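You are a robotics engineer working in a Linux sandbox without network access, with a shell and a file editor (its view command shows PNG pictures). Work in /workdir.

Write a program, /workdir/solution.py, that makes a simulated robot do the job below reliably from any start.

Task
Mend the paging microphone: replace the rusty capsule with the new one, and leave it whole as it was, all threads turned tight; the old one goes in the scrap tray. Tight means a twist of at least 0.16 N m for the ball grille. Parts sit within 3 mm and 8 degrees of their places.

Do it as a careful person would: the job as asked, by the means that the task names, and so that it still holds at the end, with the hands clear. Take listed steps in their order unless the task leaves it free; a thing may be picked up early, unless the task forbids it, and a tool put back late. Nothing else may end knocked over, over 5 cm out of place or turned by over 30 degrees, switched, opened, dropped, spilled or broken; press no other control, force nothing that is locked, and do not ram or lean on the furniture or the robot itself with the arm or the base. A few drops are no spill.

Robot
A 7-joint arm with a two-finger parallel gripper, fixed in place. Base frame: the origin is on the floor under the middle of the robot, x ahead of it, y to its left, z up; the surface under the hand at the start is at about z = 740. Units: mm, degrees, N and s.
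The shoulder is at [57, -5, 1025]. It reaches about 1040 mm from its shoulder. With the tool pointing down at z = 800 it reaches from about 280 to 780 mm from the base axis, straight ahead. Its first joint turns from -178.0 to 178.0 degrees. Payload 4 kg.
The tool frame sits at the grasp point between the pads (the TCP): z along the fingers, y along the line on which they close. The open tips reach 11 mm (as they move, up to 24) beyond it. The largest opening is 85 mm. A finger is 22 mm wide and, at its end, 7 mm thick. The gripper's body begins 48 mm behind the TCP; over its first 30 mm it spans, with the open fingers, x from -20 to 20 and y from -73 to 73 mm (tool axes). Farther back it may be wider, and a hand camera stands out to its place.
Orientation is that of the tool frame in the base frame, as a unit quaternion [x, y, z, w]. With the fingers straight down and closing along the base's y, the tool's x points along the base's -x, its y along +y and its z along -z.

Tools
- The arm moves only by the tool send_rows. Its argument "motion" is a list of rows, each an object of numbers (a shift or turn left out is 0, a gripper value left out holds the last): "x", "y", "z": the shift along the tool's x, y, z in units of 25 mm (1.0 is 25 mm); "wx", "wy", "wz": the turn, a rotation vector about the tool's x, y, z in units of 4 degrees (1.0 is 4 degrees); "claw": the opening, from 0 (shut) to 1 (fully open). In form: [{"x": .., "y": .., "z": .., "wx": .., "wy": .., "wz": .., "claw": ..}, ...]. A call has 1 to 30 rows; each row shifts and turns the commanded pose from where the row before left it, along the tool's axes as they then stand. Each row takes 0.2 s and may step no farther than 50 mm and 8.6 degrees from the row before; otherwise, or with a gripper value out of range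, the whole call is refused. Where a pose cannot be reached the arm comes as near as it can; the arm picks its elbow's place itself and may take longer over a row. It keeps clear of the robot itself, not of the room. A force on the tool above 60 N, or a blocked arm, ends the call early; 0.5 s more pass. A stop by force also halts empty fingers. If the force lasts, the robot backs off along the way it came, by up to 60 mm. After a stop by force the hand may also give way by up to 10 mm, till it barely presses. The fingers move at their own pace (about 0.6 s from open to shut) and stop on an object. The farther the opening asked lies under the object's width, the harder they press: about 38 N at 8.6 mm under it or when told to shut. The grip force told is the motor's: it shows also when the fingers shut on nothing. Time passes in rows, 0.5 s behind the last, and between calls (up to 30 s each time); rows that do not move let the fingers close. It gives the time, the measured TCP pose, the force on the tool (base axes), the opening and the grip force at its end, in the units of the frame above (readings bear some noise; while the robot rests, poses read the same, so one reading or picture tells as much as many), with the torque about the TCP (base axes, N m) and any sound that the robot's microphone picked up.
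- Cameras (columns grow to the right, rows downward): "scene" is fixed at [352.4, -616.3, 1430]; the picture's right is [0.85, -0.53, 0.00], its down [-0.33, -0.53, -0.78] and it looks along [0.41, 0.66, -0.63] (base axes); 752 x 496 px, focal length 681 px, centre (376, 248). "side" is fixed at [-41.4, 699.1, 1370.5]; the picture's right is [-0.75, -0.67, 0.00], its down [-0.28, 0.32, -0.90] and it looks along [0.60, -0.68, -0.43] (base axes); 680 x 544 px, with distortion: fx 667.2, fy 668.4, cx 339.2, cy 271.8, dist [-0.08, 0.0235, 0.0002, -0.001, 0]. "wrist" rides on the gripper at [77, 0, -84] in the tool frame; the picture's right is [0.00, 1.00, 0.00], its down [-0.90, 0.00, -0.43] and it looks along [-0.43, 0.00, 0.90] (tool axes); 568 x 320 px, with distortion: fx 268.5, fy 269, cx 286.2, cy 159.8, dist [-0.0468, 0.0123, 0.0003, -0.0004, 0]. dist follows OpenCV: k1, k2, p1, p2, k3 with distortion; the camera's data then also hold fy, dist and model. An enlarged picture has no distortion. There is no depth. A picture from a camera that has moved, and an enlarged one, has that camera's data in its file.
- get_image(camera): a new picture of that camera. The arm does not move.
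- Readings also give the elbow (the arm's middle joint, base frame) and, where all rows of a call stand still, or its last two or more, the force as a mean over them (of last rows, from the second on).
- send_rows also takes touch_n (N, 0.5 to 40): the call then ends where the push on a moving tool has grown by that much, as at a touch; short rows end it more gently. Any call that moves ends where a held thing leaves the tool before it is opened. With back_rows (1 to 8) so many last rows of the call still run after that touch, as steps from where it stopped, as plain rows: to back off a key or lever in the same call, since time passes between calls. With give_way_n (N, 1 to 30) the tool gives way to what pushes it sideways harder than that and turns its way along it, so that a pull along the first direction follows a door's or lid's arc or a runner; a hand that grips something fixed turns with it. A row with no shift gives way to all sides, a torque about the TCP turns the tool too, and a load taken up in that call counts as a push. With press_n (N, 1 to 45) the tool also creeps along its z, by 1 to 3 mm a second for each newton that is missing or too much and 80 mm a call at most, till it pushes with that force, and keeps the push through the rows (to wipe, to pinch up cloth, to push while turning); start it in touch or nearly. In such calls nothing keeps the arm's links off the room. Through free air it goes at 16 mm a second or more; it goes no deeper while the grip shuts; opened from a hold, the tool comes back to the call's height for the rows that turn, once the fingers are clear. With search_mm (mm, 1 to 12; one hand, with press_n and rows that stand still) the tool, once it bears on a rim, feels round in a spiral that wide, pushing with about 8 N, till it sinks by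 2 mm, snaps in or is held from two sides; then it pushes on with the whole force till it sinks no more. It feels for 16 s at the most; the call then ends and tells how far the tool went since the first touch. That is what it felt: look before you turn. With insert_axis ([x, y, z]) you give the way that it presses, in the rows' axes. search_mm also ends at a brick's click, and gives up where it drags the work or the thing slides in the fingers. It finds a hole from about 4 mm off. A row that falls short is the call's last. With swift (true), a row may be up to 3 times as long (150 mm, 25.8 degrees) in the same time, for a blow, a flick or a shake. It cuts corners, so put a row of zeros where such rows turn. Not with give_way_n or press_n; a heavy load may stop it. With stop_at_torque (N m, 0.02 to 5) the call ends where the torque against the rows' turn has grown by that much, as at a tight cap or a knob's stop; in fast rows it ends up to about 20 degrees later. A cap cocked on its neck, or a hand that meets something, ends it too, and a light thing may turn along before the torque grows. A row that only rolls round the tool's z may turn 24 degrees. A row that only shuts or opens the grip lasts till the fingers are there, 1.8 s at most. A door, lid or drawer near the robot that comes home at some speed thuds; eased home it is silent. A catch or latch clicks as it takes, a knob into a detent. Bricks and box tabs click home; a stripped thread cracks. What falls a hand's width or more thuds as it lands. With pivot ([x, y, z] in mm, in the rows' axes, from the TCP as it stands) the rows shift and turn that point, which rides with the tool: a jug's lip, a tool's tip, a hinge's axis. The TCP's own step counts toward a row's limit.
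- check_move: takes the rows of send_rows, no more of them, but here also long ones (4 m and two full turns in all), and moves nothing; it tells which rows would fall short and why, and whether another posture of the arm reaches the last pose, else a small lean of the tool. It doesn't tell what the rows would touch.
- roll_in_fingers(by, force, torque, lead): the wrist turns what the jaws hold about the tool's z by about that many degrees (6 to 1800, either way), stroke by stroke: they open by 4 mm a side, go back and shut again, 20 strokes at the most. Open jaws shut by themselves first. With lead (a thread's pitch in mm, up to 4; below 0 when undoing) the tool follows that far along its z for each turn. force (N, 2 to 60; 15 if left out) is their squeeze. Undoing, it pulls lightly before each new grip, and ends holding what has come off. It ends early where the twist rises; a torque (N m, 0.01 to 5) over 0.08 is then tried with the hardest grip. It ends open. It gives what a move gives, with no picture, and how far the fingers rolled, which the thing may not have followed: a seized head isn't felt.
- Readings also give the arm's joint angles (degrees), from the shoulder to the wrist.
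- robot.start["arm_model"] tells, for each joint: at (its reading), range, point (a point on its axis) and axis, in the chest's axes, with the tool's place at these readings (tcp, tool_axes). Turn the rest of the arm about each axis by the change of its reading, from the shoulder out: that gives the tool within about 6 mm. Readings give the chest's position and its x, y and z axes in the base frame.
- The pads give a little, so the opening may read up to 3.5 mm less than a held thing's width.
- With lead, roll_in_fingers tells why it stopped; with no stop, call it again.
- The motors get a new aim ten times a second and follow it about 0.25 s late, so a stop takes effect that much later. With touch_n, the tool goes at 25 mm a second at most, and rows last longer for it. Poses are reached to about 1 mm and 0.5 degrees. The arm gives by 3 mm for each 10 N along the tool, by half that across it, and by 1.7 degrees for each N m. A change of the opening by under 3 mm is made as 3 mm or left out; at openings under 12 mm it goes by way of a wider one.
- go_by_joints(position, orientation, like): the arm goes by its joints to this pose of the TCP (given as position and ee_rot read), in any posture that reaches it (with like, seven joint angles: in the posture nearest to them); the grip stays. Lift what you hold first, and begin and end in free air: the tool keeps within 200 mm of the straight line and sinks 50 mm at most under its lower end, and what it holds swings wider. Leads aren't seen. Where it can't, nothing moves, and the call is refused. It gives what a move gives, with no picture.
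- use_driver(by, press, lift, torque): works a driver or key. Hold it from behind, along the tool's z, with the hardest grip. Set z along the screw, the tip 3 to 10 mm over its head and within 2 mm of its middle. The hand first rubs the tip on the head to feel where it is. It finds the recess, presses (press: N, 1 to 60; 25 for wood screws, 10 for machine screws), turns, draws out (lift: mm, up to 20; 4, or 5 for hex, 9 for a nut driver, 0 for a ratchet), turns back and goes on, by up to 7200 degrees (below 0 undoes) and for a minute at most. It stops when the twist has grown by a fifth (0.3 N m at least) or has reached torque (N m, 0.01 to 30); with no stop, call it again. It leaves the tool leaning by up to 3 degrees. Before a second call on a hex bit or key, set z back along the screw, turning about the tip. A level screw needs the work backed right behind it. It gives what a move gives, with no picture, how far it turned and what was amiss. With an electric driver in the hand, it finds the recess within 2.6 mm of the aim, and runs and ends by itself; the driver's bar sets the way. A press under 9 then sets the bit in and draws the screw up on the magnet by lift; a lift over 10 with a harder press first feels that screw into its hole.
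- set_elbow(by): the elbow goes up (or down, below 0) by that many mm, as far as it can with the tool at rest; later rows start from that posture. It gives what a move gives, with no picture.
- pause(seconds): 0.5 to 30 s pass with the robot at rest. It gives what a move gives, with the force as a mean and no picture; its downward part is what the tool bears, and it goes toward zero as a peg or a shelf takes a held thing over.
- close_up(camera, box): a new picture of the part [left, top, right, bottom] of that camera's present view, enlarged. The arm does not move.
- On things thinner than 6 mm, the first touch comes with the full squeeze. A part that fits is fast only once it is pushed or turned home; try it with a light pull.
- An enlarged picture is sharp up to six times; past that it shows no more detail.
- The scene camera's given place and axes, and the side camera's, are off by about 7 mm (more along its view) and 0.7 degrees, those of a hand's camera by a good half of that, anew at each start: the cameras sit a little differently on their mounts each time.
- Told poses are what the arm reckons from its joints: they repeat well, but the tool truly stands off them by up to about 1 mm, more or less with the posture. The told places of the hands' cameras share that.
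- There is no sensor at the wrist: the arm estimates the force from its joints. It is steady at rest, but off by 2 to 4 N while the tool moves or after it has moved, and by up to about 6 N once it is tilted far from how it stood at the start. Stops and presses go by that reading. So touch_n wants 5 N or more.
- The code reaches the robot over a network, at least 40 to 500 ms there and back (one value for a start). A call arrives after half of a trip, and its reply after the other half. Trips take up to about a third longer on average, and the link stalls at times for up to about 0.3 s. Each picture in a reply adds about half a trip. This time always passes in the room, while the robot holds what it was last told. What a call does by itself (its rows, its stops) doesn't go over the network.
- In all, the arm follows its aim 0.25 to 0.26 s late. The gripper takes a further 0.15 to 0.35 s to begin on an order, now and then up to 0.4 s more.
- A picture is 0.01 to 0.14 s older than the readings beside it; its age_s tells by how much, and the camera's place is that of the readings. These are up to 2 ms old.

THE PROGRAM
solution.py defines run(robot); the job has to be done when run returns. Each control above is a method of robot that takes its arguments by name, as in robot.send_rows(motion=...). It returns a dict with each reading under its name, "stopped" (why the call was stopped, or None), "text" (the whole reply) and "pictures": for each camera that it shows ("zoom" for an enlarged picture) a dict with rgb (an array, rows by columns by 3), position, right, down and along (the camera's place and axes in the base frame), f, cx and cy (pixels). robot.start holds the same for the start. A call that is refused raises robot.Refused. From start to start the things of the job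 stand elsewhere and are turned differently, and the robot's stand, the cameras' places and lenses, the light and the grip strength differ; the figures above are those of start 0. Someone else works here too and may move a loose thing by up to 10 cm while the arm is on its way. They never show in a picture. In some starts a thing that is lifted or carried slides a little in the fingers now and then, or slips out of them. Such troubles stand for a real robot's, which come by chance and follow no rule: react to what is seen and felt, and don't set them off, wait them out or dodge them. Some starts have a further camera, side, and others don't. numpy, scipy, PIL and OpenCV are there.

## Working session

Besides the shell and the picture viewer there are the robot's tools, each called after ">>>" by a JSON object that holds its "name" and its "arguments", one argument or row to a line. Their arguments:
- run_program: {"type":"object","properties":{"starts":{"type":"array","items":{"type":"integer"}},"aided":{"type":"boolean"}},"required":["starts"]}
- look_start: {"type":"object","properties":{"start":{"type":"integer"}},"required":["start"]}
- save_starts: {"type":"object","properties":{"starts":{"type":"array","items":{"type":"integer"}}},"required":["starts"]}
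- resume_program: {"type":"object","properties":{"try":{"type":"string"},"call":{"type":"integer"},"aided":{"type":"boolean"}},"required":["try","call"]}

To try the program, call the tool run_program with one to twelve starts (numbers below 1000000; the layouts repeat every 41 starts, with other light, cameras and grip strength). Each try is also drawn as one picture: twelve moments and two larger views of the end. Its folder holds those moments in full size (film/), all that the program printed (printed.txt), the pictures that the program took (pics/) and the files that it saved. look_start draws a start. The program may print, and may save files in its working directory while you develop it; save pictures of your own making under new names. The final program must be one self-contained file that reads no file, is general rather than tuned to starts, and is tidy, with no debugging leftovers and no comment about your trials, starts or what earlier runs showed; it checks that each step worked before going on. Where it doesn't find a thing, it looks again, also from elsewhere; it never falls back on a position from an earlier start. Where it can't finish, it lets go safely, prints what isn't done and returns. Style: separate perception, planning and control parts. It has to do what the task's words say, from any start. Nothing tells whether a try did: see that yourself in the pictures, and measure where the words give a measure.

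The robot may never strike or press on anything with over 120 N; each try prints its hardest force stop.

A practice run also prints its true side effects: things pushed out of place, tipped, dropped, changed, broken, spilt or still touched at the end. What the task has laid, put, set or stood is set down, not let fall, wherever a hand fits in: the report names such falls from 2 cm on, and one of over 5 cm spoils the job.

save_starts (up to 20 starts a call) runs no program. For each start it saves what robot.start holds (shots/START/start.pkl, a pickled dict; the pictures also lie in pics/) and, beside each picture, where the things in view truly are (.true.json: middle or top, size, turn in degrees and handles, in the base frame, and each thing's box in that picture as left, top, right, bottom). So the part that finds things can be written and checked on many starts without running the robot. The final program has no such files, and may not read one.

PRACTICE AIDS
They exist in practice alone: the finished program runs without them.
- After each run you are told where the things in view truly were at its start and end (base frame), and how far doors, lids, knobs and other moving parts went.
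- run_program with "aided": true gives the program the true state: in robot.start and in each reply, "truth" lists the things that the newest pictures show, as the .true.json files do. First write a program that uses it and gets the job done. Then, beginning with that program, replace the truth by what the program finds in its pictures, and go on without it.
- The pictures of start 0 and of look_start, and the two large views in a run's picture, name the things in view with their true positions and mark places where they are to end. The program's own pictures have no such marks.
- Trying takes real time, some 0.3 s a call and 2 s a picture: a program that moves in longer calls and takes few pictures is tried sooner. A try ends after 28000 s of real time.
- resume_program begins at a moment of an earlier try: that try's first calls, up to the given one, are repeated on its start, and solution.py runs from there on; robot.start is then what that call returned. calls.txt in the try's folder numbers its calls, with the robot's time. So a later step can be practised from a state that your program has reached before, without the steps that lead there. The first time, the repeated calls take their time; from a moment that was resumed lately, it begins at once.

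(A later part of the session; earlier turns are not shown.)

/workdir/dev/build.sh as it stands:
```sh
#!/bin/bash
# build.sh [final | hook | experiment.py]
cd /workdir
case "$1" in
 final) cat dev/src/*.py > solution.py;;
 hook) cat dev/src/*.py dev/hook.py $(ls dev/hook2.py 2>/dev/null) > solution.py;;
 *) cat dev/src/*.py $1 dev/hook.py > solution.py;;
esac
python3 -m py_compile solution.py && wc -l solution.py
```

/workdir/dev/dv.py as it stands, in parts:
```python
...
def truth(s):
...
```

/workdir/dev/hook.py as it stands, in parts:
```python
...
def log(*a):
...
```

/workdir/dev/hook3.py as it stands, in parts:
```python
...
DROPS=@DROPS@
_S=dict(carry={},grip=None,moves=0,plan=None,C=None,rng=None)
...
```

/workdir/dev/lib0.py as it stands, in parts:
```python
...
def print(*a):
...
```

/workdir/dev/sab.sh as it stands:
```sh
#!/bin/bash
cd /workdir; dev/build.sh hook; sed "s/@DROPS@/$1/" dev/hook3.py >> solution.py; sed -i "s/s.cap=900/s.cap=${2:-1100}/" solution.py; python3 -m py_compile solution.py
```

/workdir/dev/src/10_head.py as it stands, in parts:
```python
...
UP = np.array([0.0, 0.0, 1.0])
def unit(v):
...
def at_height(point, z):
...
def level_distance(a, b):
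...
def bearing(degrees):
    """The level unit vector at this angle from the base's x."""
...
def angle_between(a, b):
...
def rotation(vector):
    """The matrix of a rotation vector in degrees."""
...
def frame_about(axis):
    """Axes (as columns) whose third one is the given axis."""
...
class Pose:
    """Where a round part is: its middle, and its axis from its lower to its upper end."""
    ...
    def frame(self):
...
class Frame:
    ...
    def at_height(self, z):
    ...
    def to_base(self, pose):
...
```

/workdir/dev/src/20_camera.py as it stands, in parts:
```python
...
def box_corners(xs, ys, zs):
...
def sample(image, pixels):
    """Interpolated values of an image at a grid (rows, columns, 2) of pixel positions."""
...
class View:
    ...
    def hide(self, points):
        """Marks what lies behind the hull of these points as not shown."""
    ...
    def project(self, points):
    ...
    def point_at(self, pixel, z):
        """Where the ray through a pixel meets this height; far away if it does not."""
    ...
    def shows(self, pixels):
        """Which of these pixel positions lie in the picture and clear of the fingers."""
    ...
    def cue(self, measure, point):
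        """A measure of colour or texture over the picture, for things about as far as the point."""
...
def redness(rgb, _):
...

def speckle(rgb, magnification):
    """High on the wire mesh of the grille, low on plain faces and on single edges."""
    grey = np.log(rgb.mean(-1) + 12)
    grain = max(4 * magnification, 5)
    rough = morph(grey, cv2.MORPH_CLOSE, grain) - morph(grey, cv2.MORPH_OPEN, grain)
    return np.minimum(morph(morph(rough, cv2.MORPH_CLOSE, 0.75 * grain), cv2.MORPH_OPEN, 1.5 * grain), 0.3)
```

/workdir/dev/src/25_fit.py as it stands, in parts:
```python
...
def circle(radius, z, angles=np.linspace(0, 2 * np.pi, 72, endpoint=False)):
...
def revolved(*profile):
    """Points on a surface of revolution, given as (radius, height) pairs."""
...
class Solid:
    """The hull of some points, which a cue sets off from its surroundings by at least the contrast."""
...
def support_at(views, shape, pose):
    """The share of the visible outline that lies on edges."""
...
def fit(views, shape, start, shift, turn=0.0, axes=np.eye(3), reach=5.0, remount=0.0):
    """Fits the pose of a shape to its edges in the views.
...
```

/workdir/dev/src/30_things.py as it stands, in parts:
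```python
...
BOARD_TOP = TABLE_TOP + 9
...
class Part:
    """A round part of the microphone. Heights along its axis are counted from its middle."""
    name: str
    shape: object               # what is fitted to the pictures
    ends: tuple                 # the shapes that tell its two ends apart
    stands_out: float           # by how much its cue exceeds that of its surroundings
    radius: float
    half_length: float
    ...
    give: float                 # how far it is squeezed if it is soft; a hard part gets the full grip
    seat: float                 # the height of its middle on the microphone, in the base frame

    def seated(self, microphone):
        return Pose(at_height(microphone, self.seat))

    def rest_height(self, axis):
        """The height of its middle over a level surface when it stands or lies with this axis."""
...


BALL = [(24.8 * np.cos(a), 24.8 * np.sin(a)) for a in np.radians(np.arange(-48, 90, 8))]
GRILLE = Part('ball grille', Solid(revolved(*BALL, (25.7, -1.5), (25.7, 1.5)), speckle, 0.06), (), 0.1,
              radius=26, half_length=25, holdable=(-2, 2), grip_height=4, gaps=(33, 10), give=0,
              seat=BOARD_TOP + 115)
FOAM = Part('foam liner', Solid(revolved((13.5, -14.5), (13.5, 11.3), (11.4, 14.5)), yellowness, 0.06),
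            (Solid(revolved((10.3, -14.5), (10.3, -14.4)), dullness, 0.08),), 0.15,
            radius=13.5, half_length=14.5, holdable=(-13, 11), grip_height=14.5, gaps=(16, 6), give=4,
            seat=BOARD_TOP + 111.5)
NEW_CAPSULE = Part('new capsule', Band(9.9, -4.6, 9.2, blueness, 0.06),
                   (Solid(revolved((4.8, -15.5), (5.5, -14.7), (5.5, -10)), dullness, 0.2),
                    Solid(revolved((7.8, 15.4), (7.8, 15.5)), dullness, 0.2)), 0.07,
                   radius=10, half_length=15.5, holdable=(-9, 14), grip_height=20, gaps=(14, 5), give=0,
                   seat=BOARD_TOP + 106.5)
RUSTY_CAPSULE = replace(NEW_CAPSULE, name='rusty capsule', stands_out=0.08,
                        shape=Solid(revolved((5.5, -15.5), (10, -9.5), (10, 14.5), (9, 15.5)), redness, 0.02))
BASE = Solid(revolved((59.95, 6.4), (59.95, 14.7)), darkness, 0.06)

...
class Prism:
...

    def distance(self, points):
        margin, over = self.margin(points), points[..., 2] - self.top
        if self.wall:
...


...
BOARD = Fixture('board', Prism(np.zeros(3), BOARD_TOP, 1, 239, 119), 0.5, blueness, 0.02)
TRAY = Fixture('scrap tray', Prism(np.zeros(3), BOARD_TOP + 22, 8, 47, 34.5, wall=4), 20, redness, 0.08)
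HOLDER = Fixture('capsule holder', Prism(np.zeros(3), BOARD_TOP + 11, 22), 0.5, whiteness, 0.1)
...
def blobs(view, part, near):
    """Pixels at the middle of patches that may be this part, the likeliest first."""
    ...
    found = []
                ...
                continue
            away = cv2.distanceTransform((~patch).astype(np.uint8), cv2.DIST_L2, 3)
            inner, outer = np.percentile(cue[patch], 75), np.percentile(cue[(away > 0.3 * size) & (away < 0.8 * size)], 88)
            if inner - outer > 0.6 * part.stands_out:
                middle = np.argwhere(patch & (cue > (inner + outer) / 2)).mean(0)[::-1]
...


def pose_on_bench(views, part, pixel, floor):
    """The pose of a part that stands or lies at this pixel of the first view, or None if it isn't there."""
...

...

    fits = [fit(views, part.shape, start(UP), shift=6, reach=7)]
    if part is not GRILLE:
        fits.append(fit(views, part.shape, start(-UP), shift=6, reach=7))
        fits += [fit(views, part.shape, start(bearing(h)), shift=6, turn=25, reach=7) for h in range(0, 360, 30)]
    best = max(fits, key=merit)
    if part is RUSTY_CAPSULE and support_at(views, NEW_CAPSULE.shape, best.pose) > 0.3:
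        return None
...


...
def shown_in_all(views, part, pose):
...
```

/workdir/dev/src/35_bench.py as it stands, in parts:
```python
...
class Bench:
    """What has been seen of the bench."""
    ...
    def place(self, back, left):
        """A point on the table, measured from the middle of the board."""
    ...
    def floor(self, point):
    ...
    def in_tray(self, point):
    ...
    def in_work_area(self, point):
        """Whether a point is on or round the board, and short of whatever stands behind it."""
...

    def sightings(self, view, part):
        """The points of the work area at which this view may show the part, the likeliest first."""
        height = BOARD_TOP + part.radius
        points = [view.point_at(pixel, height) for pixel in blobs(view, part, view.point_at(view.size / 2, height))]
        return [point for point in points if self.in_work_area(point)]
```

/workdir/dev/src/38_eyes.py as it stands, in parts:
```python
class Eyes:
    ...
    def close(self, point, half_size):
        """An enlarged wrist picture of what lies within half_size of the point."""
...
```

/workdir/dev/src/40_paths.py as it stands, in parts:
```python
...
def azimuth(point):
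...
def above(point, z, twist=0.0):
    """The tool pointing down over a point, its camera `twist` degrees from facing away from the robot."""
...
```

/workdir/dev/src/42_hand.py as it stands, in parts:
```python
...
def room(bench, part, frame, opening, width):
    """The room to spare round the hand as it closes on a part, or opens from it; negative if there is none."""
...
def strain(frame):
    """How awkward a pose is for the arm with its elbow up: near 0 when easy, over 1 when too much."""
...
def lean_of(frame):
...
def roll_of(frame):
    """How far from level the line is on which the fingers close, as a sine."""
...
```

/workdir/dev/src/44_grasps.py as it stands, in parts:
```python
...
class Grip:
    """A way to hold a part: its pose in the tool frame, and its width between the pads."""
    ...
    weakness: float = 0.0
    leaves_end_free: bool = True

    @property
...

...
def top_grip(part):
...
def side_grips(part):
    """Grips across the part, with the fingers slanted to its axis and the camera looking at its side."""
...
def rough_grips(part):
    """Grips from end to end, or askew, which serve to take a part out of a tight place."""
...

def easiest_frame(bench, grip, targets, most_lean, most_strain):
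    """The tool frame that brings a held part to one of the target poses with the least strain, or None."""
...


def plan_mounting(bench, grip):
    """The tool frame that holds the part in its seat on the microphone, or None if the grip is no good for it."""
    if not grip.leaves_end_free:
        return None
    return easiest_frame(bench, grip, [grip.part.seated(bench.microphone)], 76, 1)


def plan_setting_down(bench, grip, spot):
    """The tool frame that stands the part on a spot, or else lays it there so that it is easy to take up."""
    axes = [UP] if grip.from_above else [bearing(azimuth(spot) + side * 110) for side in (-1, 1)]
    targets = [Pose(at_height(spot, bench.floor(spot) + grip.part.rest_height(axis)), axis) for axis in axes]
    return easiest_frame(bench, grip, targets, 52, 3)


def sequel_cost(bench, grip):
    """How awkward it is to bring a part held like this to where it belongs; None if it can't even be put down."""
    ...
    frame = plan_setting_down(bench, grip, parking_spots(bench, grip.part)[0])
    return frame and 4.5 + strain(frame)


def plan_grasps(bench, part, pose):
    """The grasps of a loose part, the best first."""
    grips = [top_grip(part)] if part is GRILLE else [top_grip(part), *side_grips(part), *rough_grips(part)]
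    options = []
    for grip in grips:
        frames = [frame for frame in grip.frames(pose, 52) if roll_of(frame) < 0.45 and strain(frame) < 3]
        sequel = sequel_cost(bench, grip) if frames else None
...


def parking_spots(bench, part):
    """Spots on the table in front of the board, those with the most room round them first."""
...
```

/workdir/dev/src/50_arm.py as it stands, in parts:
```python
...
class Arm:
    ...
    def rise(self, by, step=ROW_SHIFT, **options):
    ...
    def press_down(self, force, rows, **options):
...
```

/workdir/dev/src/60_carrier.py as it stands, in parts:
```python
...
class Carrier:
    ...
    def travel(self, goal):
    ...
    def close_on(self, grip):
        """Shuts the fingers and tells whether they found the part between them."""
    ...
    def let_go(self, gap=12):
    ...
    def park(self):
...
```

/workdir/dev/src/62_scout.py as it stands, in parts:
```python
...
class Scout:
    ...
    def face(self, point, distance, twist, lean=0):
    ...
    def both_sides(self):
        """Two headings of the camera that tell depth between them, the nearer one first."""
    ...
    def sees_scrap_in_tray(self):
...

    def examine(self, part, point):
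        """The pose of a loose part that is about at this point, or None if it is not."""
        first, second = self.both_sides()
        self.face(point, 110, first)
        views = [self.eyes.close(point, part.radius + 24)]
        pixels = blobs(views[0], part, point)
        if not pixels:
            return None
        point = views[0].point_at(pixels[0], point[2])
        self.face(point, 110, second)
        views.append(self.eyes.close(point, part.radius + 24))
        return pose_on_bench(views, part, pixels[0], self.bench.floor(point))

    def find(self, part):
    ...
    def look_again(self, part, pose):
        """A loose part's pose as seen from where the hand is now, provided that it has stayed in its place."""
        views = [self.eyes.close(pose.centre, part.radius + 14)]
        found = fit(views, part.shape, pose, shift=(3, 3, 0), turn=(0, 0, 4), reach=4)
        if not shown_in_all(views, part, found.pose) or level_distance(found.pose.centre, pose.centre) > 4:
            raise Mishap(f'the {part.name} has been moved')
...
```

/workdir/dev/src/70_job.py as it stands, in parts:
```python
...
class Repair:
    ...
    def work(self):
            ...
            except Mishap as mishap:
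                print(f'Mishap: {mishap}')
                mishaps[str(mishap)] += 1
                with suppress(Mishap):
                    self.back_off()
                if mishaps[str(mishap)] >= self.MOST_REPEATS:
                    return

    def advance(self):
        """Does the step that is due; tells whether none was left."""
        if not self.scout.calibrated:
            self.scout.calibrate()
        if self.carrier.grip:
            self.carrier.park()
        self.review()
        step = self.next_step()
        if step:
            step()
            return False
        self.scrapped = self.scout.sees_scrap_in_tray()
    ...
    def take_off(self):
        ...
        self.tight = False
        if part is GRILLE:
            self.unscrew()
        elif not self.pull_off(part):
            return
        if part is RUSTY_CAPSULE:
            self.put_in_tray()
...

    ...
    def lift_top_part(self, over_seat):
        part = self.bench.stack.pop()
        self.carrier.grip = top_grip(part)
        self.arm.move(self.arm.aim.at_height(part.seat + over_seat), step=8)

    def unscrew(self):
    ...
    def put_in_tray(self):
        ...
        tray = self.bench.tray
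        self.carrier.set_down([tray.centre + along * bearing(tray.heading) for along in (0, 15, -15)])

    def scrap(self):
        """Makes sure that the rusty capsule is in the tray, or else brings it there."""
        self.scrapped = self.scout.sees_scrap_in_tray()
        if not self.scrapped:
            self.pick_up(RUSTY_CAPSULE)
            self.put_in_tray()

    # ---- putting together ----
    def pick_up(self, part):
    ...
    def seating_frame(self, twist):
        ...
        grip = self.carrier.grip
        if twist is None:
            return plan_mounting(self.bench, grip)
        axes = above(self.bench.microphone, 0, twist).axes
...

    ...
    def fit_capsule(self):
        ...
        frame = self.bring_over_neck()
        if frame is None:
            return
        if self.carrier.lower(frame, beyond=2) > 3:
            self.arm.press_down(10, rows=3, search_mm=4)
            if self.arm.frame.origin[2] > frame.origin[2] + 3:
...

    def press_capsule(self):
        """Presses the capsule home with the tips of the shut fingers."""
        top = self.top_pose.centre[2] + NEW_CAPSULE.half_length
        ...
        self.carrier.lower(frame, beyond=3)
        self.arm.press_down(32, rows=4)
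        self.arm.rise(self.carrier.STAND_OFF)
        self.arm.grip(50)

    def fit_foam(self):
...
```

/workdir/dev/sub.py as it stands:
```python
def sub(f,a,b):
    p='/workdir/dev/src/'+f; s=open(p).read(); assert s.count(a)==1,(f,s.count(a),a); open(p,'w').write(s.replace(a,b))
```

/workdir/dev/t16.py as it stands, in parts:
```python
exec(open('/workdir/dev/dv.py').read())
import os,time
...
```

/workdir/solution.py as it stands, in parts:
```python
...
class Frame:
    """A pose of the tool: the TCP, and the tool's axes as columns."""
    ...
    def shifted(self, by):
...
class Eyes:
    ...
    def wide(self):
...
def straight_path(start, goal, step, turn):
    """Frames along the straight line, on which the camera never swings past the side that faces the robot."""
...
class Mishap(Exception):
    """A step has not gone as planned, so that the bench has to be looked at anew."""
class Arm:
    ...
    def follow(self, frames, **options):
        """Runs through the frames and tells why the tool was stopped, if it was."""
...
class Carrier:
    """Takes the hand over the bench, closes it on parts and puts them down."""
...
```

View /workdir/dev/m.png

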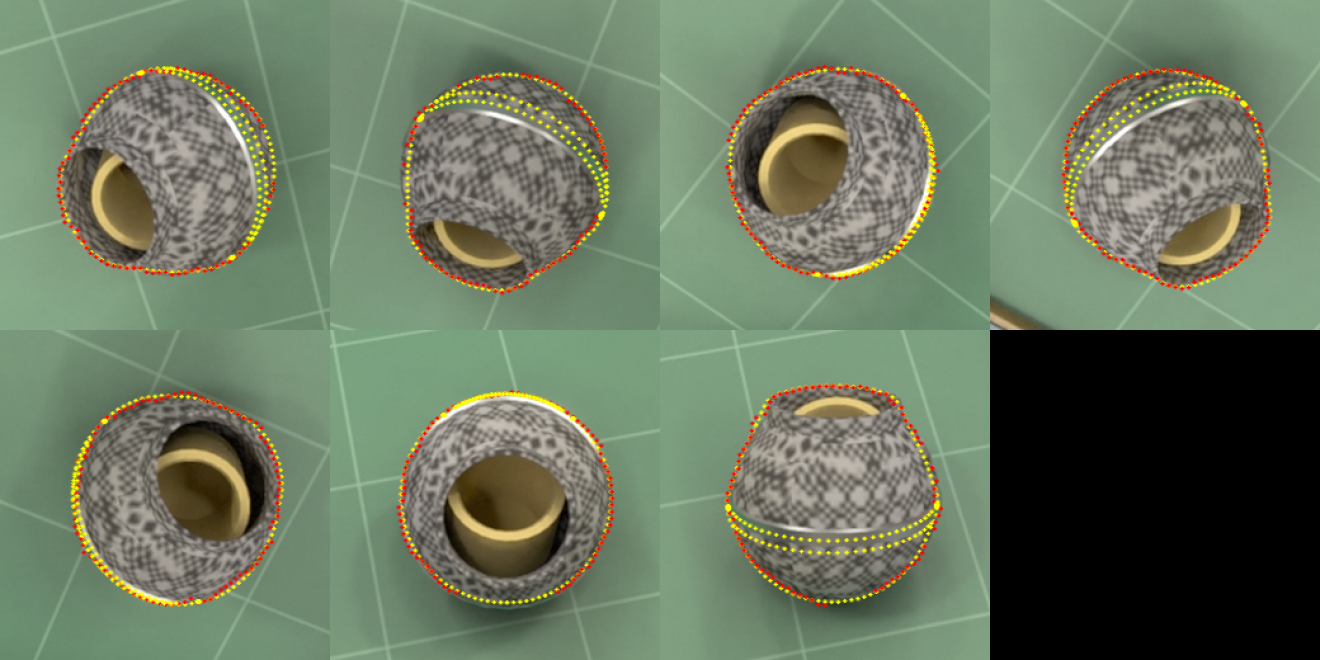

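```bash
cd /workdir && cp -r dev/src dev/src_022 && cat > dev/ed.py <<'E'
exec(open('/workdir/dev/sub.py').read())
# --- perception
sub('20_camera.py','''def speckle(rgb''','''def paleness(rgb, magnification):
    return -redness(rgb, magnification)


def speckle(rgb''')
sub('30_things.py','''    seat: float                 # the height of its middle on the microphone, in the base frame
''','''    seat: float                 # the height of its middle on the microphone, in the base frame
    lying_tilt: float = 90.0    # the tilt of its axis when it rests on its side
''')
sub('30_things.py','''GRILLE = Part('ball grille', Solid(revolved(*BALL, (25.7, -1.5), (25.7, 1.5)), speckle, 0.06), (), 0.1,
              radius=26, half_length=25, holdable=(-2, 2), grip_height=4, gaps=(33, 10), give=0,
              seat=BOARD_TOP + 115)''','''GRILLE = Part('ball grille', Solid(revolved(*BALL, (25.7, -1.5), (25.7, 1.5), (15.5, -24.5)), speckle, 0.06), (), 0.1,
              radius=26, half_length=25, holdable=(-2, 2), grip_height=4, gaps=(33, 10), give=0,
              seat=BOARD_TOP + 115, lying_tilt=108)''')
sub('30_things.py','''BASE = Solid(''','''RUSTY_ON_RED = replace(RUSTY_CAPSULE, shape=replace(RUSTY_CAPSULE.shape, measure=paleness, contrast=0.06))
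BASE = Solid(''')
sub('30_things.py','''    def distance(self, points):
        margin, over''','''    def corners(self, spare):
        """The corners of a box that holds the block with so much to spare."""
        length, width = np.array([self.half_length, self.half_width]) + self.rounding + spare
        local = box_corners((-length, length), (-width, width), (BOARD_TOP, self.top))
        return local @ rotation(self.heading * UP).T + at_height(self.centre, 0)

    def distance(self, points):
        margin, over''')
sub('30_things.py','''            away = cv2.distanceTransform((~patch).astype(np.uint8), cv2.DIST_L2, 3)
            inner, outer = np.percentile(cue[patch], 75), np.percentile(cue[(away > 0.3 * size) & (away < 0.8 * size)], 88)
''','''            away = cv2.distanceTransform((~patch).astype(np.uint8), cv2.DIST_L2, 3) * view.open
            around = cue[(away > 0.3 * size) & (away < 0.8 * size)]
            inner, outer = np.percentile(cue[patch], 75), np.percentile(around, 88) if around.size else np.inf
''')
sub('30_things.py','''def pose_on_bench(views''','''def grille_axis(views, centre):
    """The axis of a loose grille. Its band tells it: the one great circle along which the ball is smooth."""
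    poles = np.vstack([circle(np.sin(tilt), np.cos(tilt), np.arange(0, 2 * np.pi, 0.05 / np.sin(tilt)))
                       for tilt in np.radians(np.arange(3, 91, 3))])
    band = circle(25.6, 0, np.linspace(0, 2 * np.pi, 240))
    rings = np.array([band @ frame_about(pole).T for pole in poles])
    roughness, count = 0.3, 3
    for view in views:
        pixels = view.project(centre + rings)
        seen = ((rings @ unit(view.origin - centre) > 9) & view.shows(pixels))[:, 1:]
        steps = np.abs(np.diff(sample(view.cue(dullness, centre), pixels)))
        roughness, count = roughness + (np.minimum(steps, 0.1) * seen).sum(1), count + seen.sum(1)
    upper = Pose(centre, poles[np.argmin(roughness / count)])
    end = upper.frame.points(revolved((3, 24), (6, 24), (9, 24)))
    is_open = any(np.median(sample(view.cue(speckle, centre), view.project(end)[None])) < 0.15 for view in views)
    if is_open or upper.tilt > 55:
        return -upper.axis
    return upper.axis if upper.tilt > 25 else UP


def pose_on_bench(views''')
sub('30_things.py','''    if part is not GRILLE:
        fits.append(''','''    if part is GRILLE:
        centre = fits[0].pose.centre
        fits = [fit(views, part.shape, Pose(centre, grille_axis(views, centre)), shift=3, reach=3)]
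    else:
        fits.append(''')
sub('30_things.py','''    if part is RUSTY_CAPSULE and support_at(''','''    if part in (RUSTY_CAPSULE, RUSTY_ON_RED) and support_at(''')
sub('35_bench.py','''    def sightings(self, view, part):
        """The points of the work area at which this view may show the part, the likeliest first."""
        height = BOARD_TOP + part.radius
        points = [view.point_at(pixel, height) for pixel in blobs(view, part, view.point_at(view.size / 2, height))]
        return [point for point in points if self.in_work_area(point)]
''','''    def look_of(self, part, point):
        """What a part looks like at this point."""
        return RUSTY_ON_RED if part is RUSTY_CAPSULE and self.in_tray(point) else part

    def screened(self, view, look):
        """The view, with the tray hidden if that could be taken for what is looked for."""
        if look is RUSTY_CAPSULE and self.tray:
            view.hide(self.tray.corners(spare=3))
        return view

    def sightings(self, view, part):
        """The points of the work area at which this view may show the part, the likeliest first."""
        height, points = BOARD_TOP + part.radius, []
        for look in (RUSTY_ON_RED, part) if part is RUSTY_CAPSULE else (part,):
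            pixels = blobs(self.screened(view, look), look, view.point_at(view.size / 2, height))
            points += [point for point in (view.point_at(pixel, height) for pixel in pixels)
                       if self.look_of(part, point) is look]
        taken = [(pose.centre, other.radius) for other, pose in self.loose.items() if other is not part]
        return [point for point in points if self.in_work_area(point)
                and all(level_distance(point, centre) > radius for centre, radius in taken)]
''')
# --- planning
sub('44_grasps.py','''    leaves_end_free: bool = True
''','''    fit_to_mount: bool = True
''')
sub('44_grasps.py','''    if not grip.leaves_end_free:
''','''    if not grip.fit_to_mount:
''')
sub('44_grasps.py','''def easiest_frame(''','''def band_grips(part):
    """Grips on the band of the grille, with the fingers slanted to its axis, which serve to stand it up."""
    for slant, side in itertools.product(range(15, 150, 15), (-1, 1)):
        pose = Pose(part.grip_height * UP, rotation([0, side * slant, 0]) @ -UP)
        yield Grip(part, pose, 2 * part.radius, fit_to_mount=False)


def easiest_frame(''')
sub('44_grasps.py','''    axes = [UP] if grip.from_above else [bearing(azimuth(spot) + side * 110) for side in (-1, 1)]
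    targets = [Pose(at_height(spot, bench.floor(spot) + grip.part.rest_height(axis)), axis) for axis in axes]
    return easiest_frame(bench, grip, targets, 52, 3)
''','''    def frame_for(axes):
        targets = [Pose(at_height(spot, bench.floor(spot) + grip.part.rest_height(axis)), axis) for axis in axes]
        return easiest_frame(bench, grip, targets, 52, 3)

    standing = frame_for([UP]) if grip.from_above or grip.part is GRILLE else None
    if standing or grip.from_above:
        return standing
    return frame_for([rotation(grip.part.lying_tilt * bearing(azimuth(spot) + 90 + side * 110)) @ UP for side in (-1, 1)])
''')
sub('44_grasps.py','''    return frame and 4.5 + strain(frame)''','''    return frame and 2.7 + strain(frame) + frame.to_base(grip.pose).tilt / 50''')
sub('44_grasps.py','''    grips = [top_grip(part)] if part is GRILLE else [top_grip(part), *side_grips(part), *rough_grips(part)]
    options = []
    for grip in grips:
        frames = [frame for frame in grip.frames(pose, 52) if''','''    others, most_lean = (band_grips(part), 68) if part is GRILLE else ([*side_grips(part), *rough_grips(part)], 52)
    options = []
    for grip in (top_grip(part), *others):
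        frames = [frame for frame in grip.frames(pose, most_lean) if''')
# --- looking
sub('62_scout.py','''        first, second = self.both_sides()
        self.face(point, 110, first)
        views = [self.eyes.close(point, part.radius + 24)]
        pixels = blobs(views[0], part, point)
        if not pixels:
            return None
        point = views[0].point_at(pixels[0], point[2])
        self.face(point, 110, second)
        views.append(self.eyes.close(point, part.radius + 24))
        return pose_on_bench(views, part, pixels[0], self.bench.floor(point))
''','''        look, (first, second) = self.bench.look_of(part, point), self.both_sides()
        self.face(point, 110, first)
        views = [self.close_view(look, point, 24)]
        pixels = blobs(views[0], look, point)
        if not pixels:
            return None
        point = views[0].point_at(pixels[0], point[2])
        self.face(point, 110, second)
        views.append(self.close_view(look, point, 24))
        return pose_on_bench(views, look, pixels[0], self.bench.floor(point))
''')
sub('62_scout.py','''    def examine(self''','''    def close_view(self, look, point, margin):
        return self.bench.screened(self.eyes.close(point, look.radius + margin), look)

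    def examine(self''')
sub('62_scout.py','''        views = [self.eyes.close(pose.centre, part.radius + 14)]
        found = fit(views, part.shape, pose, shift=(3, 3, 0), turn=(0, 0, 4), reach=4)
        if not shown_in_all(views, part, found.pose) or''','''        look = self.bench.look_of(part, pose.centre)
        views = [self.close_view(look, pose.centre, 14)]
        found = fit(views, look.shape, pose, shift=(3, 3, 0), turn=(0, 0, 4), reach=4)
        if not shown_in_all(views, look, found.pose) or''')
# --- job
sub('70_job.py','''        with suppress(Mishap):
            if self.carrier.grip:
                self.carrier.park()
            self.carrier.travel(above(self.bench.place(-185, 0), 1000))

    def back_off(self):
        """Frees the hand after a mishap; a part that it still holds stays in it."""
        grip = self.carrier.grip
        if grip and not self.carrier.close_on(grip):
            self.bench.loose[grip.part] = Pose(at_height(self.arm.frame.origin, BOARD_TOP + grip.part.radius))
            self.carrier.grip = None
        if self.carrier.grip:
            self.arm.rise(self.carrier.STAND_OFF)
        else:
            self.carrier.let_go()
''','''        for _ in range(self.MOST_REPEATS):
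            try:
                if self.carrier.grip:
                    self.carrier.park()
                self.carrier.travel(above(self.bench.place(-185, 0), 1000))
                return
            except Mishap as mishap:
                self.back_off(mishap)

    def back_off(self, mishap):
        """Frees the hand after a mishap; a part that it still holds stays in it."""
        print(f'Mishap: {mishap}')
        with suppress(Mishap):
            if self.carrier.grip and self.carrier.close_on(self.carrier.grip):
                self.arm.rise(self.carrier.STAND_OFF)
                return
            if self.carrier.grip:
                self.note_loss(self.carrier.grip.part)
            self.carrier.let_go()

    def note_loss(self, part):
        """A part that has slipped out is first looked for under the hand; the rusty one may be in its socket again."""
        self.carrier.grip = None
        self.bench.loose[part] = Pose(at_height(self.arm.frame.origin, BOARD_TOP + part.radius))
        if part is RUSTY_CAPSULE and not self.bench.stack:
            self.bench.stack.append(part)
''')
sub('70_job.py','''                print(f'Mishap: {mishap}')
                mishaps[str(mishap)] += 1
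                with suppress(Mishap):
                    self.back_off()
''','''                self.back_off(mishap)
                mishaps[str(mishap)] += 1
''')
sub('70_job.py','''        part = self.bench.stack.pop()
        self.carrier.grip = top_grip(part)
''','''        part = self.bench.stack.pop()
        self.bench.loose.pop(part, None)
        self.carrier.grip = top_grip(part)
''')
sub('70_job.py','''for along in (0, 15, -15)])

    def scrap(self):
        """Makes sure that the rusty capsule is in the tray, or else brings it there."""
        self.scrapped = self.scout.sees_scrap_in_tray()
        if not self.scrapped:
            self.pick_up(RUSTY_CAPSULE)
            self.put_in_tray()
''','''for along in (0, 15, -15)])
        self.scrapped = self.scout.sees_scrap_in_tray()

    def scrap(self):
        """Takes the rusty capsule from where it has fallen, even if that is the tray, and sets it down in there."""
        self.scrapped = self.scout.sees_scrap_in_tray()
        self.pick_up(RUSTY_CAPSULE)
        self.put_in_tray()
''')
sub('70_job.py','''        if twist is None:
            return plan_mounting''','''        if twist is None or not grip.fit_to_mount:
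            return plan_mounting''')
sub('70_job.py','''        """Presses the capsule home with the tips of the shut fingers."""''','''        """Presses the capsule home with the tips of the shut fingers; if it does not snap in, it is taken out again."""''')
sub('70_job.py','''        self.arm.press_down(32, rows=4)
        self.arm.rise(self.carrier.STAND_OFF)
        self.arm.grip(50)
''','''        for force in (32, 42):
            self.arm.press_down(force, rows=4)
            if self.snapped:
                break
        self.arm.rise(self.carrier.STAND_OFF)
        self.arm.grip(50)
        if not self.snapped:
            self.take_off()
''')
E
python3 dev/ed.py && dev/build.sh hook && cat > dev/t18.py <<'E'
exec(open('/workdir/dev/dv.py').read())
import time
for mic in ([535,-70],[635,-170],[735,-270],[735,-70]):
    g=np.array([*mic,749.]); B=Bench(replace(BOARD.form,centre=g+[47,0,0],heading=90),g,replace(TRAY.form,centre=g+[5,170,0],heading=90),replace(HOLDER.form,centre=g+[5,-150,0]),stack=[NEW_CAPSULE,FOAM])
    for tilt in (109,142,180):
      out=[]
      for h in range(0,360,60):
        pose=Pose(at_height(g+[-120,60,0],765),rotation(tilt*bearing(h+90))@UP); seq=[]; t0=time.time()
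        for k in range(5):
            G=plan_grasps(B,GRILLE,pose)
            if not G: seq.append('X'); break
            q=G[0]
            if q.grip.fit_to_mount: break
            fr=next(f for f in (plan_setting_down(B,q.grip,s) for s in parking_spots(B,GRILLE)) if f); pose=fr.to_base(q.grip.pose)
            seq.append(f'{lean_of(q.frame):.0f}/{strain(q.frame):.1f}>{lean_of(fr):.0f}/{strain(fr):.1f}')
        out.append(' '.join(seq))
      print(mic,tilt,' | '.join(out),f'{time.time()-t0:.1f}s')
E
python3 dev/t18.py
```

```text
1848 solution.py
[535, -70] 109 4/0.5>10/0.4 27/0.1>27/0.1 27/0.1>27/0.1 27/0.1>27/0.1 27/0.1>27/0.1 | 19/0.1>21/0.5 27/0.1>27/0.1 27/0.1>27/0.1 27/0.1>27/0.1 27/0.1>27/0.1 | 26/0.0>27/0.1 27/0.1>27/0.1 27/0.1>27/0.1 27/0.1>27/0.1 27/0.1>27/0.1 | 11/0.1>12/0.6 27/0.1>27/0.1 27/0.1>27/0.1 27/0.1>27/0.1 27/0.1>27/0.1 | 26/0.0>27/0.1 27/0.1>27/0.1 27/0.1>27/0.1 27/0.1>27/0.1 27/0.1>27/0.1 | 34/0.0>34/0.4 27/0.1>27/0.1 27/0.1>27/0.1 27/0.1>27/0.1 27/0.1>27/0.1 2.2s
[535, -70] 142 23/0.0>15/0.4 27/0.1>27/0.1 27/0.1>27/0.1 27/0.1>27/0.1 27/0.1>27/0.1 | 22/0.0>15/0.4 27/0.1>27/0.1 27/0.1>27/0.1 27/0.1>27/0.1 27/0.1>27/0.1 | 8/1.0>27/0.1 27/0.1>27/0.1 27/0.1>27/0.1 27/0.1>27/0.1 27/0.1>27/0.1 | X | 8/0.9>27/0.1 27/0.1>27/0.1 27/0.1>27/0.1 27/0.1>27/0.1 27/0.1>27/0.1 | 22/0.1>15/0.4 27/0.1>27/0.1 27/0.1>27/0.1 27/0.1>27/0.1 27/0.1>27/0.1 2.2s
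[535, -70] 180 45/0.1>27/1.0 27/0.1>27/0.1 27/0.1>27/0.1 27/0.1>27/0.1 27/0.1>27/0.1 | 45/0.1>27/1.0 27/0.1>27/0.1 27/0.1>27/0.1 27/0.1>27/0.1 27/0.1>27/0.1 | 45/0.1>27/1.0 27/0.1>27/0.1 27/0.1>27/0.1 27/0.1>27/0.1 27/0.1>27/0.1 | 45/0.1>27/1.0 27/0.1>27/0.1 27/0.1>27/0.1 27/0.1>27/0.1 27/0.1>27/0.1 | 45/0.1>27/1.0 27/0.1>27/0.1 27/0.1>27/0.1 27/0.1>27/0.1 27/0.1>27/0.1 | 45/0.1>27/1.0 27/0.1>27/0.1 27/0.1>27/0.1 27/0.1>27/0.1 27/0.1>27/0.1 2.2s
[635, -170] 109 4/0.0>3/0.4 63/1.4>45/0.0 | 26/0.1>27/0.0 63/1.4>45/0.0 | 11/0.0>12/0.0 63/1.4>45/0.0 | 11/0.0>12/0.0 63/1.4>45/0.0 | 64/1.1>45/0.0 | 34/0.0>33/0.2 63/1.4>45/0.0 1.0s
[635, -170] 142 7/0.0>27/0.7 63/1.4>45/0.0 | 7/0.3>27/0.0 63/1.4>45/0.0 | 8/0.1>27/0.0 63/1.4>45/0.0 | 7/0.5>27/0.0 63/1.4>45/0.0 | 8/0.1>27/0.0 63/1.4>45/0.0 | 22/0.0>12/0.4 63/1.4>45/0.0 1.2s
[635, -170] 180 45/0.7>27/0.0 63/1.4>45/0.0 | 45/0.7>27/0.0 63/1.4>45/0.0 | 45/0.7>27/0.0 63/1.4>45/0.0 | 45/0.7>27/0.0 63/1.4>45/0.0 | 45/0.7>27/0.0 63/1.4>45/0.0 | 45/0.7>27/0.0 63/1.4>45/0.0 1.1s
[735, -270] 109 4/0.0>3/0.2 63/0.8>45/0.0 | 26/0.1>27/0.0 63/0.8>45/0.0 | 4/0.0>3/0.0 63/0.8>45/0.0 | 4/0.0>3/0.0 63/0.8>45/0.0 | 64/0.5>45/0.0 | 4/0.0>3/0.2 63/0.8>45/0.0 0.9s
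[735, -270] 142 7/0.0>27/0.5 63/0.8>45/0.0 | 7/0.2>27/0.0 63/0.8>45/0.0 | 7/0.0>27/0.0 63/0.8>45/0.0 | 7/0.0>27/0.0 63/0.8>45/0.0 | 7/0.0>27/0.0 63/0.8>45/0.0 | 7/0.0>27/0.5 63/0.8>45/0.0 1.2s
[735, -270] 180 45/0.3>27/0.0 63/0.8>45/0.0 | 45/0.3>27/0.0 63/0.8>45/0.0 | 45/0.3>27/0.0 63/0.8>45/0.0 | 45/0.3>27/0.0 63/0.8>45/0.0 | 45/0.3>27/0.0 63/0.8>45/0.0 | 45/0.3>27/0.0 63/0.8>45/0.0 1.2s
[735, -70] 109 4/0.0>3/0.2 63/0.8>45/0.0 | 19/0.0>18/0.2 63/0.8>45/0.0 | 64/1.1>45/0.0 | 4/0.0>3/0.0 63/0.8>45/0.0 | 64/1.0>45/0.0 | 4/0.0>3/0.2 63/0.8>45/0.0 1.4s
[735, -70] 142 7/0.0>27/0.5 63/0.8>45/0.0 | 22/0.0>12/0.4 63/0.8>45/0.0 | 7/0.1>27/0.0 63/0.8>45/0.0 | 7/0.1>27/0.0 63/0.8>45/0.0 | 7/0.0>27/0.0 63/0.8>45/0.0 | 22/0.0>12/0.4 63/0.8>45/0.0 1.1s
[735, -70] 180 45/0.4>27/0.0 63/0.8>45/0.0 | 45/0.4>27/0.0 63/0.8>45/0.0 | 45/0.4>27/0.0 63/0.8>45/0.0 | 45/0.4>27/0.0 63/0.8>45/0.0 | 45/0.4>27/0.0 63/0.8>45/0.0 | 45/0.4>27/0.0 63/0.8>45/0.0 1.2s
```

```bash
cd /workdir && cat > dev/t19.py <<'E'
exec(open('/workdir/dev/dv.py').read())
for spot in ([397,50],[397,-190],[397,-390],[497,-50],[597,50],[597,-390]):
    spot=np.array([*spot,765.])
    for s in (45,60):
        out=[]
        for off in range(-150,151,20):
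            pose=Pose(spot,rotation(108*bearing(azimuth(spot)+90+off))@UP)
            best=9
            for g in band_grips(GRILLE):
                if abs(angle_between(g.pose.axis,-UP)-s)<1:
                    for f in g.frames(pose,68):
                        if roll_of(f)<0.45 and f.axes[2,0]>0: best=min(best,strain(f))
            out.append(f'{best:.1f}')
        print(spot[:2],s,' '.join(out))
print(list(range(-150,151,20)))
E
python3 dev/t19.py
```

```text
[397.  50.] 45 7.4 1.7 0.8 0.6 0.7 1.1 2.0 3.2 3.2 2.0 1.1 0.7 0.6 0.8 1.7 7.4
[397.  50.] 60 7.6 1.3 0.5 0.5 0.6 0.9 1.5 2.6 2.6 1.5 0.9 0.6 0.5 0.5 1.3 7.6
[ 397. -190.] 45 5.1 1.2 0.6 0.5 0.7 1.4 2.9 5.1 5.1 2.9 1.4 0.7 0.5 0.6 1.2 5.1
[ 397. -190.] 60 3.8 0.7 0.4 0.4 0.5 0.9 1.7 2.8 2.8 1.7 0.9 0.5 0.4 0.4 0.7 3.8
[ 397. -390.] 45 1.4 0.5 0.3 0.5 1.1 2.9 9.0 9.0 9.0 9.0 2.9 1.1 0.5 0.3 0.5 1.4
[ 397. -390.] 60 0.6 0.3 0.2 0.3 0.7 1.5 3.4 9.0 9.0 3.4 1.5 0.7 0.3 0.2 0.3 0.6
[497. -50.] 45 2.9 0.8 0.5 0.4 0.8 1.9 4.5 9.0 9.0 4.5 1.9 0.8 0.4 0.5 0.8 2.9
[497. -50.] 60 1.6 0.4 0.3 0.3 0.5 1.1 2.2 3.9 3.9 2.2 1.1 0.5 0.3 0.3 0.4 1.6
[597.  50.] 45 1.2 0.5 0.3 0.5 1.2 4.0 9.0 9.0 9.0 9.0 4.0 1.2 0.5 0.3 0.5 1.2
[597.  50.] 60 0.5 0.2 0.2 0.3 0.7 1.7 4.5 9.0 9.0 4.5 1.7 0.7 0.3 0.2 0.2 0.5
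[ 597. -390.] 45 0.6 0.2 0.4 0.9 4.3 9.0 9.0 9.0 9.0 9.0 9.0 4.3 0.9 0.4 0.2 0.6
[ 597. -390.] 60 0.2 0.1 0.3 0.5 1.3 7.6 9.0 9.0 9.0 9.0 7.6 1.3 0.5 0.3 0.1 0.2
[-150, -130, -110, -90, -70, -50, -30, -10, 10, 30, 50, 70, 90, 110, 130, 150]
```

```bash
cd /workdir && cat > dev/t19.py <<'E'
exec(open('/workdir/dev/dv.py').read())
g=np.array([535,-70,749.]); B=Bench(replace(BOARD.form,centre=g+[47,0,0],heading=90),g,replace(TRAY.form,centre=g+[5,170,0],heading=90),replace(HOLDER.form,centre=g+[5,-150,0]),stack=[NEW_CAPSULE,FOAM])
spot=parking_spots(B,GRILLE)[0]; print(spot)
for side in (-1,1):
  pose=Pose(at_height(spot,766),rotation(108*bearing(azimuth(spot)+90+side*110))@UP)
  for gr in band_grips(GRILLE):
    if abs(angle_between(gr.pose.axis,-UP)-45)<1:
        print(side,gr.pose.axis,sequel_cost(B,gr),[(round(lean_of(f)),round(roll_of(f),2),round(strain(f),1),round(room(B,GRILLE,f,85,52),1)) for f in gr.frames(pose,68)])
E
python3 dev/t19.py
```

```text
[397.  50. 740.]
-1 [ 0.71  0.   -0.71] 3.8859241989027073 [(66, np.float64(0.33), 0.2, -1.0), (64, np.float64(0.17), 0.2, -1.0), (63, np.float64(0.0), 0.4, -32.3), (64, np.float64(0.17), 1.0, -35.1), (66, np.float64(0.33), 2.2, -1.0)]
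-1 [-0.71  0.   -0.71] 2.711765836829923 [(66, np.float64(0.33), 0.7, -1.0), (64, np.float64(0.17), 1.3, -1.0), (63, np.float64(0.0), 2.2, 3.4), (64, np.float64(0.17), 1.9, -1.0), (66, np.float64(0.33), 2.6, -1.0)]
1 [ 0.71  0.   -0.71] 3.8859241989027073 [(66, np.float64(0.33), 2.2, -1.0), (64, np.float64(0.17), 1.0, -35.1), (63, np.float64(0.0), 0.4, -32.3), (64, np.float64(0.17), 0.2, -35.1), (66, np.float64(0.33), 0.2, -1.0)]
1 [-0.71  0.   -0.71] 2.711765836829923 [(66, np.float64(0.33), 2.6, -1.0), (64, np.float64(0.17), 1.9, -1.0), (63, np.float64(0.0), 2.2, 3.4), (64, np.float64(0.17), 1.3, -1.0), (66, np.float64(0.33), 0.7, -1.0)]
```

```bash
cd /workdir && cat > dev/ed.py <<'E'
exec(open('/workdir/dev/sub.py').read())
sub('44_grasps.py','''    return frame and 2.7 + strain(frame) + frame.to_base(grip.pose).tilt / 50''','''    if frame is None:
        return None
    still_tipped = grip.part is GRILLE and frame.to_base(grip.pose).tilt > 45
    return 4.5 + strain(frame) + 4 * still_tipped''')
sub('44_grasps.py','''def band_grips(part):
    """Grips on the band of the grille, with the fingers slanted to its axis, which serve to stand it up."""
    for slant, side in itertools.product(range(15, 150, 15), (-1, 1)):
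        pose = Pose(part.grip_height * UP, rotation([0, side * slant, 0]) @ -UP)
        yield Grip(part, pose, 2 * part.radius, fit_to_mount=False)
''','''def ball_grips(part):
    """Grips on the grille with the fingers slanted to its axis, best on its band, which serve to stand it up."""
    for slant, side, skew in itertools.product(range(15, 150, 15), (-1, 1), (0, 45, -45)):
        pose = Pose(part.grip_height * UP, rotation(skew * UP) @ rotation([0, side * slant, 0]) @ -UP)
        yield Grip(part, pose, 2 * part.radius, abs(skew) / 30, False)
''')
sub('44_grasps.py','band_grips(part), 68','ball_grips(part), 68')
E
python3 dev/ed.py && dev/build.sh hook && python3 dev/t18.py
```

```text
1851 solution.py
[535, -70] 109 4/0.5>10/0.4 63/2.2>45/0.0 | 19/0.1>21/0.5 63/2.2>45/0.0 | 64/2.5>45/0.0 | 11/0.1>12/0.6 63/2.2>45/0.0 | 64/2.2>45/0.0 | 34/0.0>34/0.4 63/2.2>45/0.0 4.0s
[535, -70] 142 23/0.0>15/0.4 63/2.2>45/0.0 | 22/0.0>15/0.4 63/2.2>45/0.0 | 8/1.0>27/0.1 63/2.2>45/0.0 | 43/0.5>15/0.1 63/2.2>45/0.0 | 8/0.9>27/0.1 63/2.2>45/0.0 | 22/0.1>15/0.4 63/2.2>45/0.0 4.7s
[535, -70] 180 45/0.1>27/1.0 63/2.2>45/0.0 | 45/0.1>27/1.0 63/2.2>45/0.0 | 45/0.1>27/1.0 63/2.2>45/0.0 | 45/0.1>27/1.0 63/2.2>45/0.0 | 45/0.1>27/1.0 63/2.2>45/0.0 | 45/0.1>27/1.0 63/2.2>45/0.0 2.7s
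[635, -170] 109 4/0.0>3/0.4 63/1.4>45/0.0 | 26/0.1>27/0.0 63/1.4>45/0.0 | 64/2.4>45/0.0 | 11/0.0>12/0.0 63/1.4>45/0.0 | 64/1.1>45/0.0 | 34/0.0>33/0.2 63/1.4>45/0.0 4.2s
[635, -170] 142 7/0.0>27/0.7 63/1.4>45/0.0 | 7/0.3>27/0.0 63/1.4>45/0.0 | 8/0.1>27/0.0 63/1.4>45/0.0 | 7/0.5>27/0.0 63/1.4>45/0.0 | 8/0.1>27/0.0 63/1.4>45/0.0 | 22/0.0>12/0.4 63/1.4>45/0.0 2.6s
[635, -170] 180 45/0.7>27/0.0 63/1.4>45/0.0 | 45/0.7>27/0.0 63/1.4>45/0.0 | 45/0.7>27/0.0 63/1.4>45/0.0 | 45/0.7>27/0.0 63/1.4>45/0.0 | 45/0.7>27/0.0 63/1.4>45/0.0 | 45/0.7>27/0.0 63/1.4>45/0.0 2.4s
[735, -270] 109 4/0.0>3/0.2 63/0.8>45/0.0 | 26/0.1>27/0.0 63/0.8>45/0.0 | 64/2.1>45/0.0 | 4/0.0>3/0.0 63/0.8>45/0.0 | 64/0.5>45/0.0 | 4/0.0>3/0.2 63/0.8>45/0.0 2.8s
[735, -270] 142 7/0.0>27/0.5 63/0.8>45/0.0 | 7/0.2>27/0.0 63/0.8>45/0.0 | 7/0.0>27/0.0 63/0.8>45/0.0 | 7/0.0>27/0.0 63/0.8>45/0.0 | 7/0.0>27/0.0 63/0.8>45/0.0 | 7/0.0>27/0.5 63/0.8>45/0.0 2.8s
[735, -270] 180 45/0.3>27/0.0 63/0.8>45/0.0 | 45/0.3>27/0.0 63/0.8>45/0.0 | 45/0.3>27/0.0 63/0.8>45/0.0 | 45/0.3>27/0.0 63/0.8>45/0.0 | 45/0.3>27/0.0 63/0.8>45/0.0 | 45/0.3>27/0.0 63/0.8>45/0.0 3.0s
[735, -70] 109 4/0.0>3/0.2 63/0.8>45/0.0 | 19/0.0>18/0.2 63/0.8>45/0.0 | 64/1.1>45/0.0 | 4/0.0>3/0.0 63/0.8>45/0.0 | 64/1.0>45/0.0 | 4/0.0>3/0.2 63/0.8>45/0.0 3.4s
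[735, -70] 142 7/0.0>27/0.5 63/0.8>45/0.0 | 22/0.0>12/0.4 63/0.8>45/0.0 | 7/0.1>27/0.0 63/0.8>45/0.0 | 7/0.1>27/0.0 63/0.8>45/0.0 | 7/0.0>27/0.0 63/0.8>45/0.0 | 22/0.0>12/0.4 63/0.8>45/0.0 2.9s
[735, -70] 180 45/0.4>27/0.0 63/0.8>45/0.0 | 45/0.4>27/0.0 63/0.8>45/0.0 | 45/0.4>27/0.0 63/0.8>45/0.0 | 45/0.4>27/0.0 63/0.8>45/0.0 | 45/0.4>27/0.0 63/0.8>45/0.0 | 45/0.4>27/0.0 63/0.8>45/0.0 4.0s
```

```bash
cd /workdir && cat >> dev/hook3.py <<'E'
_lw=Carrier.lower
def _lower(self,frame,beyond):
    g=self.grip; key='tip_'+g.part.name.split()[0]
    if DROPS.get(key) and level_distance(frame.origin,self.bench.microphone)>60:
        DROPS[key]-=1; rng=_S['rng']; a=self.arm
        lean=rotation(rng.uniform(42,50)*unit(a.aim.axes[:,1])*rng.choice([1,1,-1]))
        c=frame.to_base(g.pose).centre+rng.uniform(22,40)*UP; ax=lean@a.aim.axes
        a.follow(straight_path(a.aim,Frame(c+20*UP-ax@g.pose.centre,ax),25,7)); a.follow(straight_path(a.aim,Frame(c-ax@g.pose.centre,ax),25,7))
        a.grip(a.width+12); a.follow([a.aim]*8); a.follow(straight_path(a.aim,a.aim.shifted(60*UP),25,7)); _EYES[0].wide()
        t=ROBOT.truth.get(g.part.name); log('!! TIPPED',g.part.name,c-self.bench.microphone,'->',t and (np.array(t['centre'])-self.bench.microphone,t['tilt']))
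        raise Mishap('sabotage')
    return _lw(self,frame,beyond)
Carrier.lower=_lower
E
sed -i 's/^_wrap(Repair,.back_off.)$/_wrap(Repair,"back_off")/' dev/hook.py; dev/sab.sh "dict(tip_ball=1,tip_foam=1,rusty=[1])" 1300; tail -3 solution.py
```

```text
1851 solution.py
        raise Mishap('sabotage')
    return _lw(self,frame,beyond)
Carrier.lower=_lower
```

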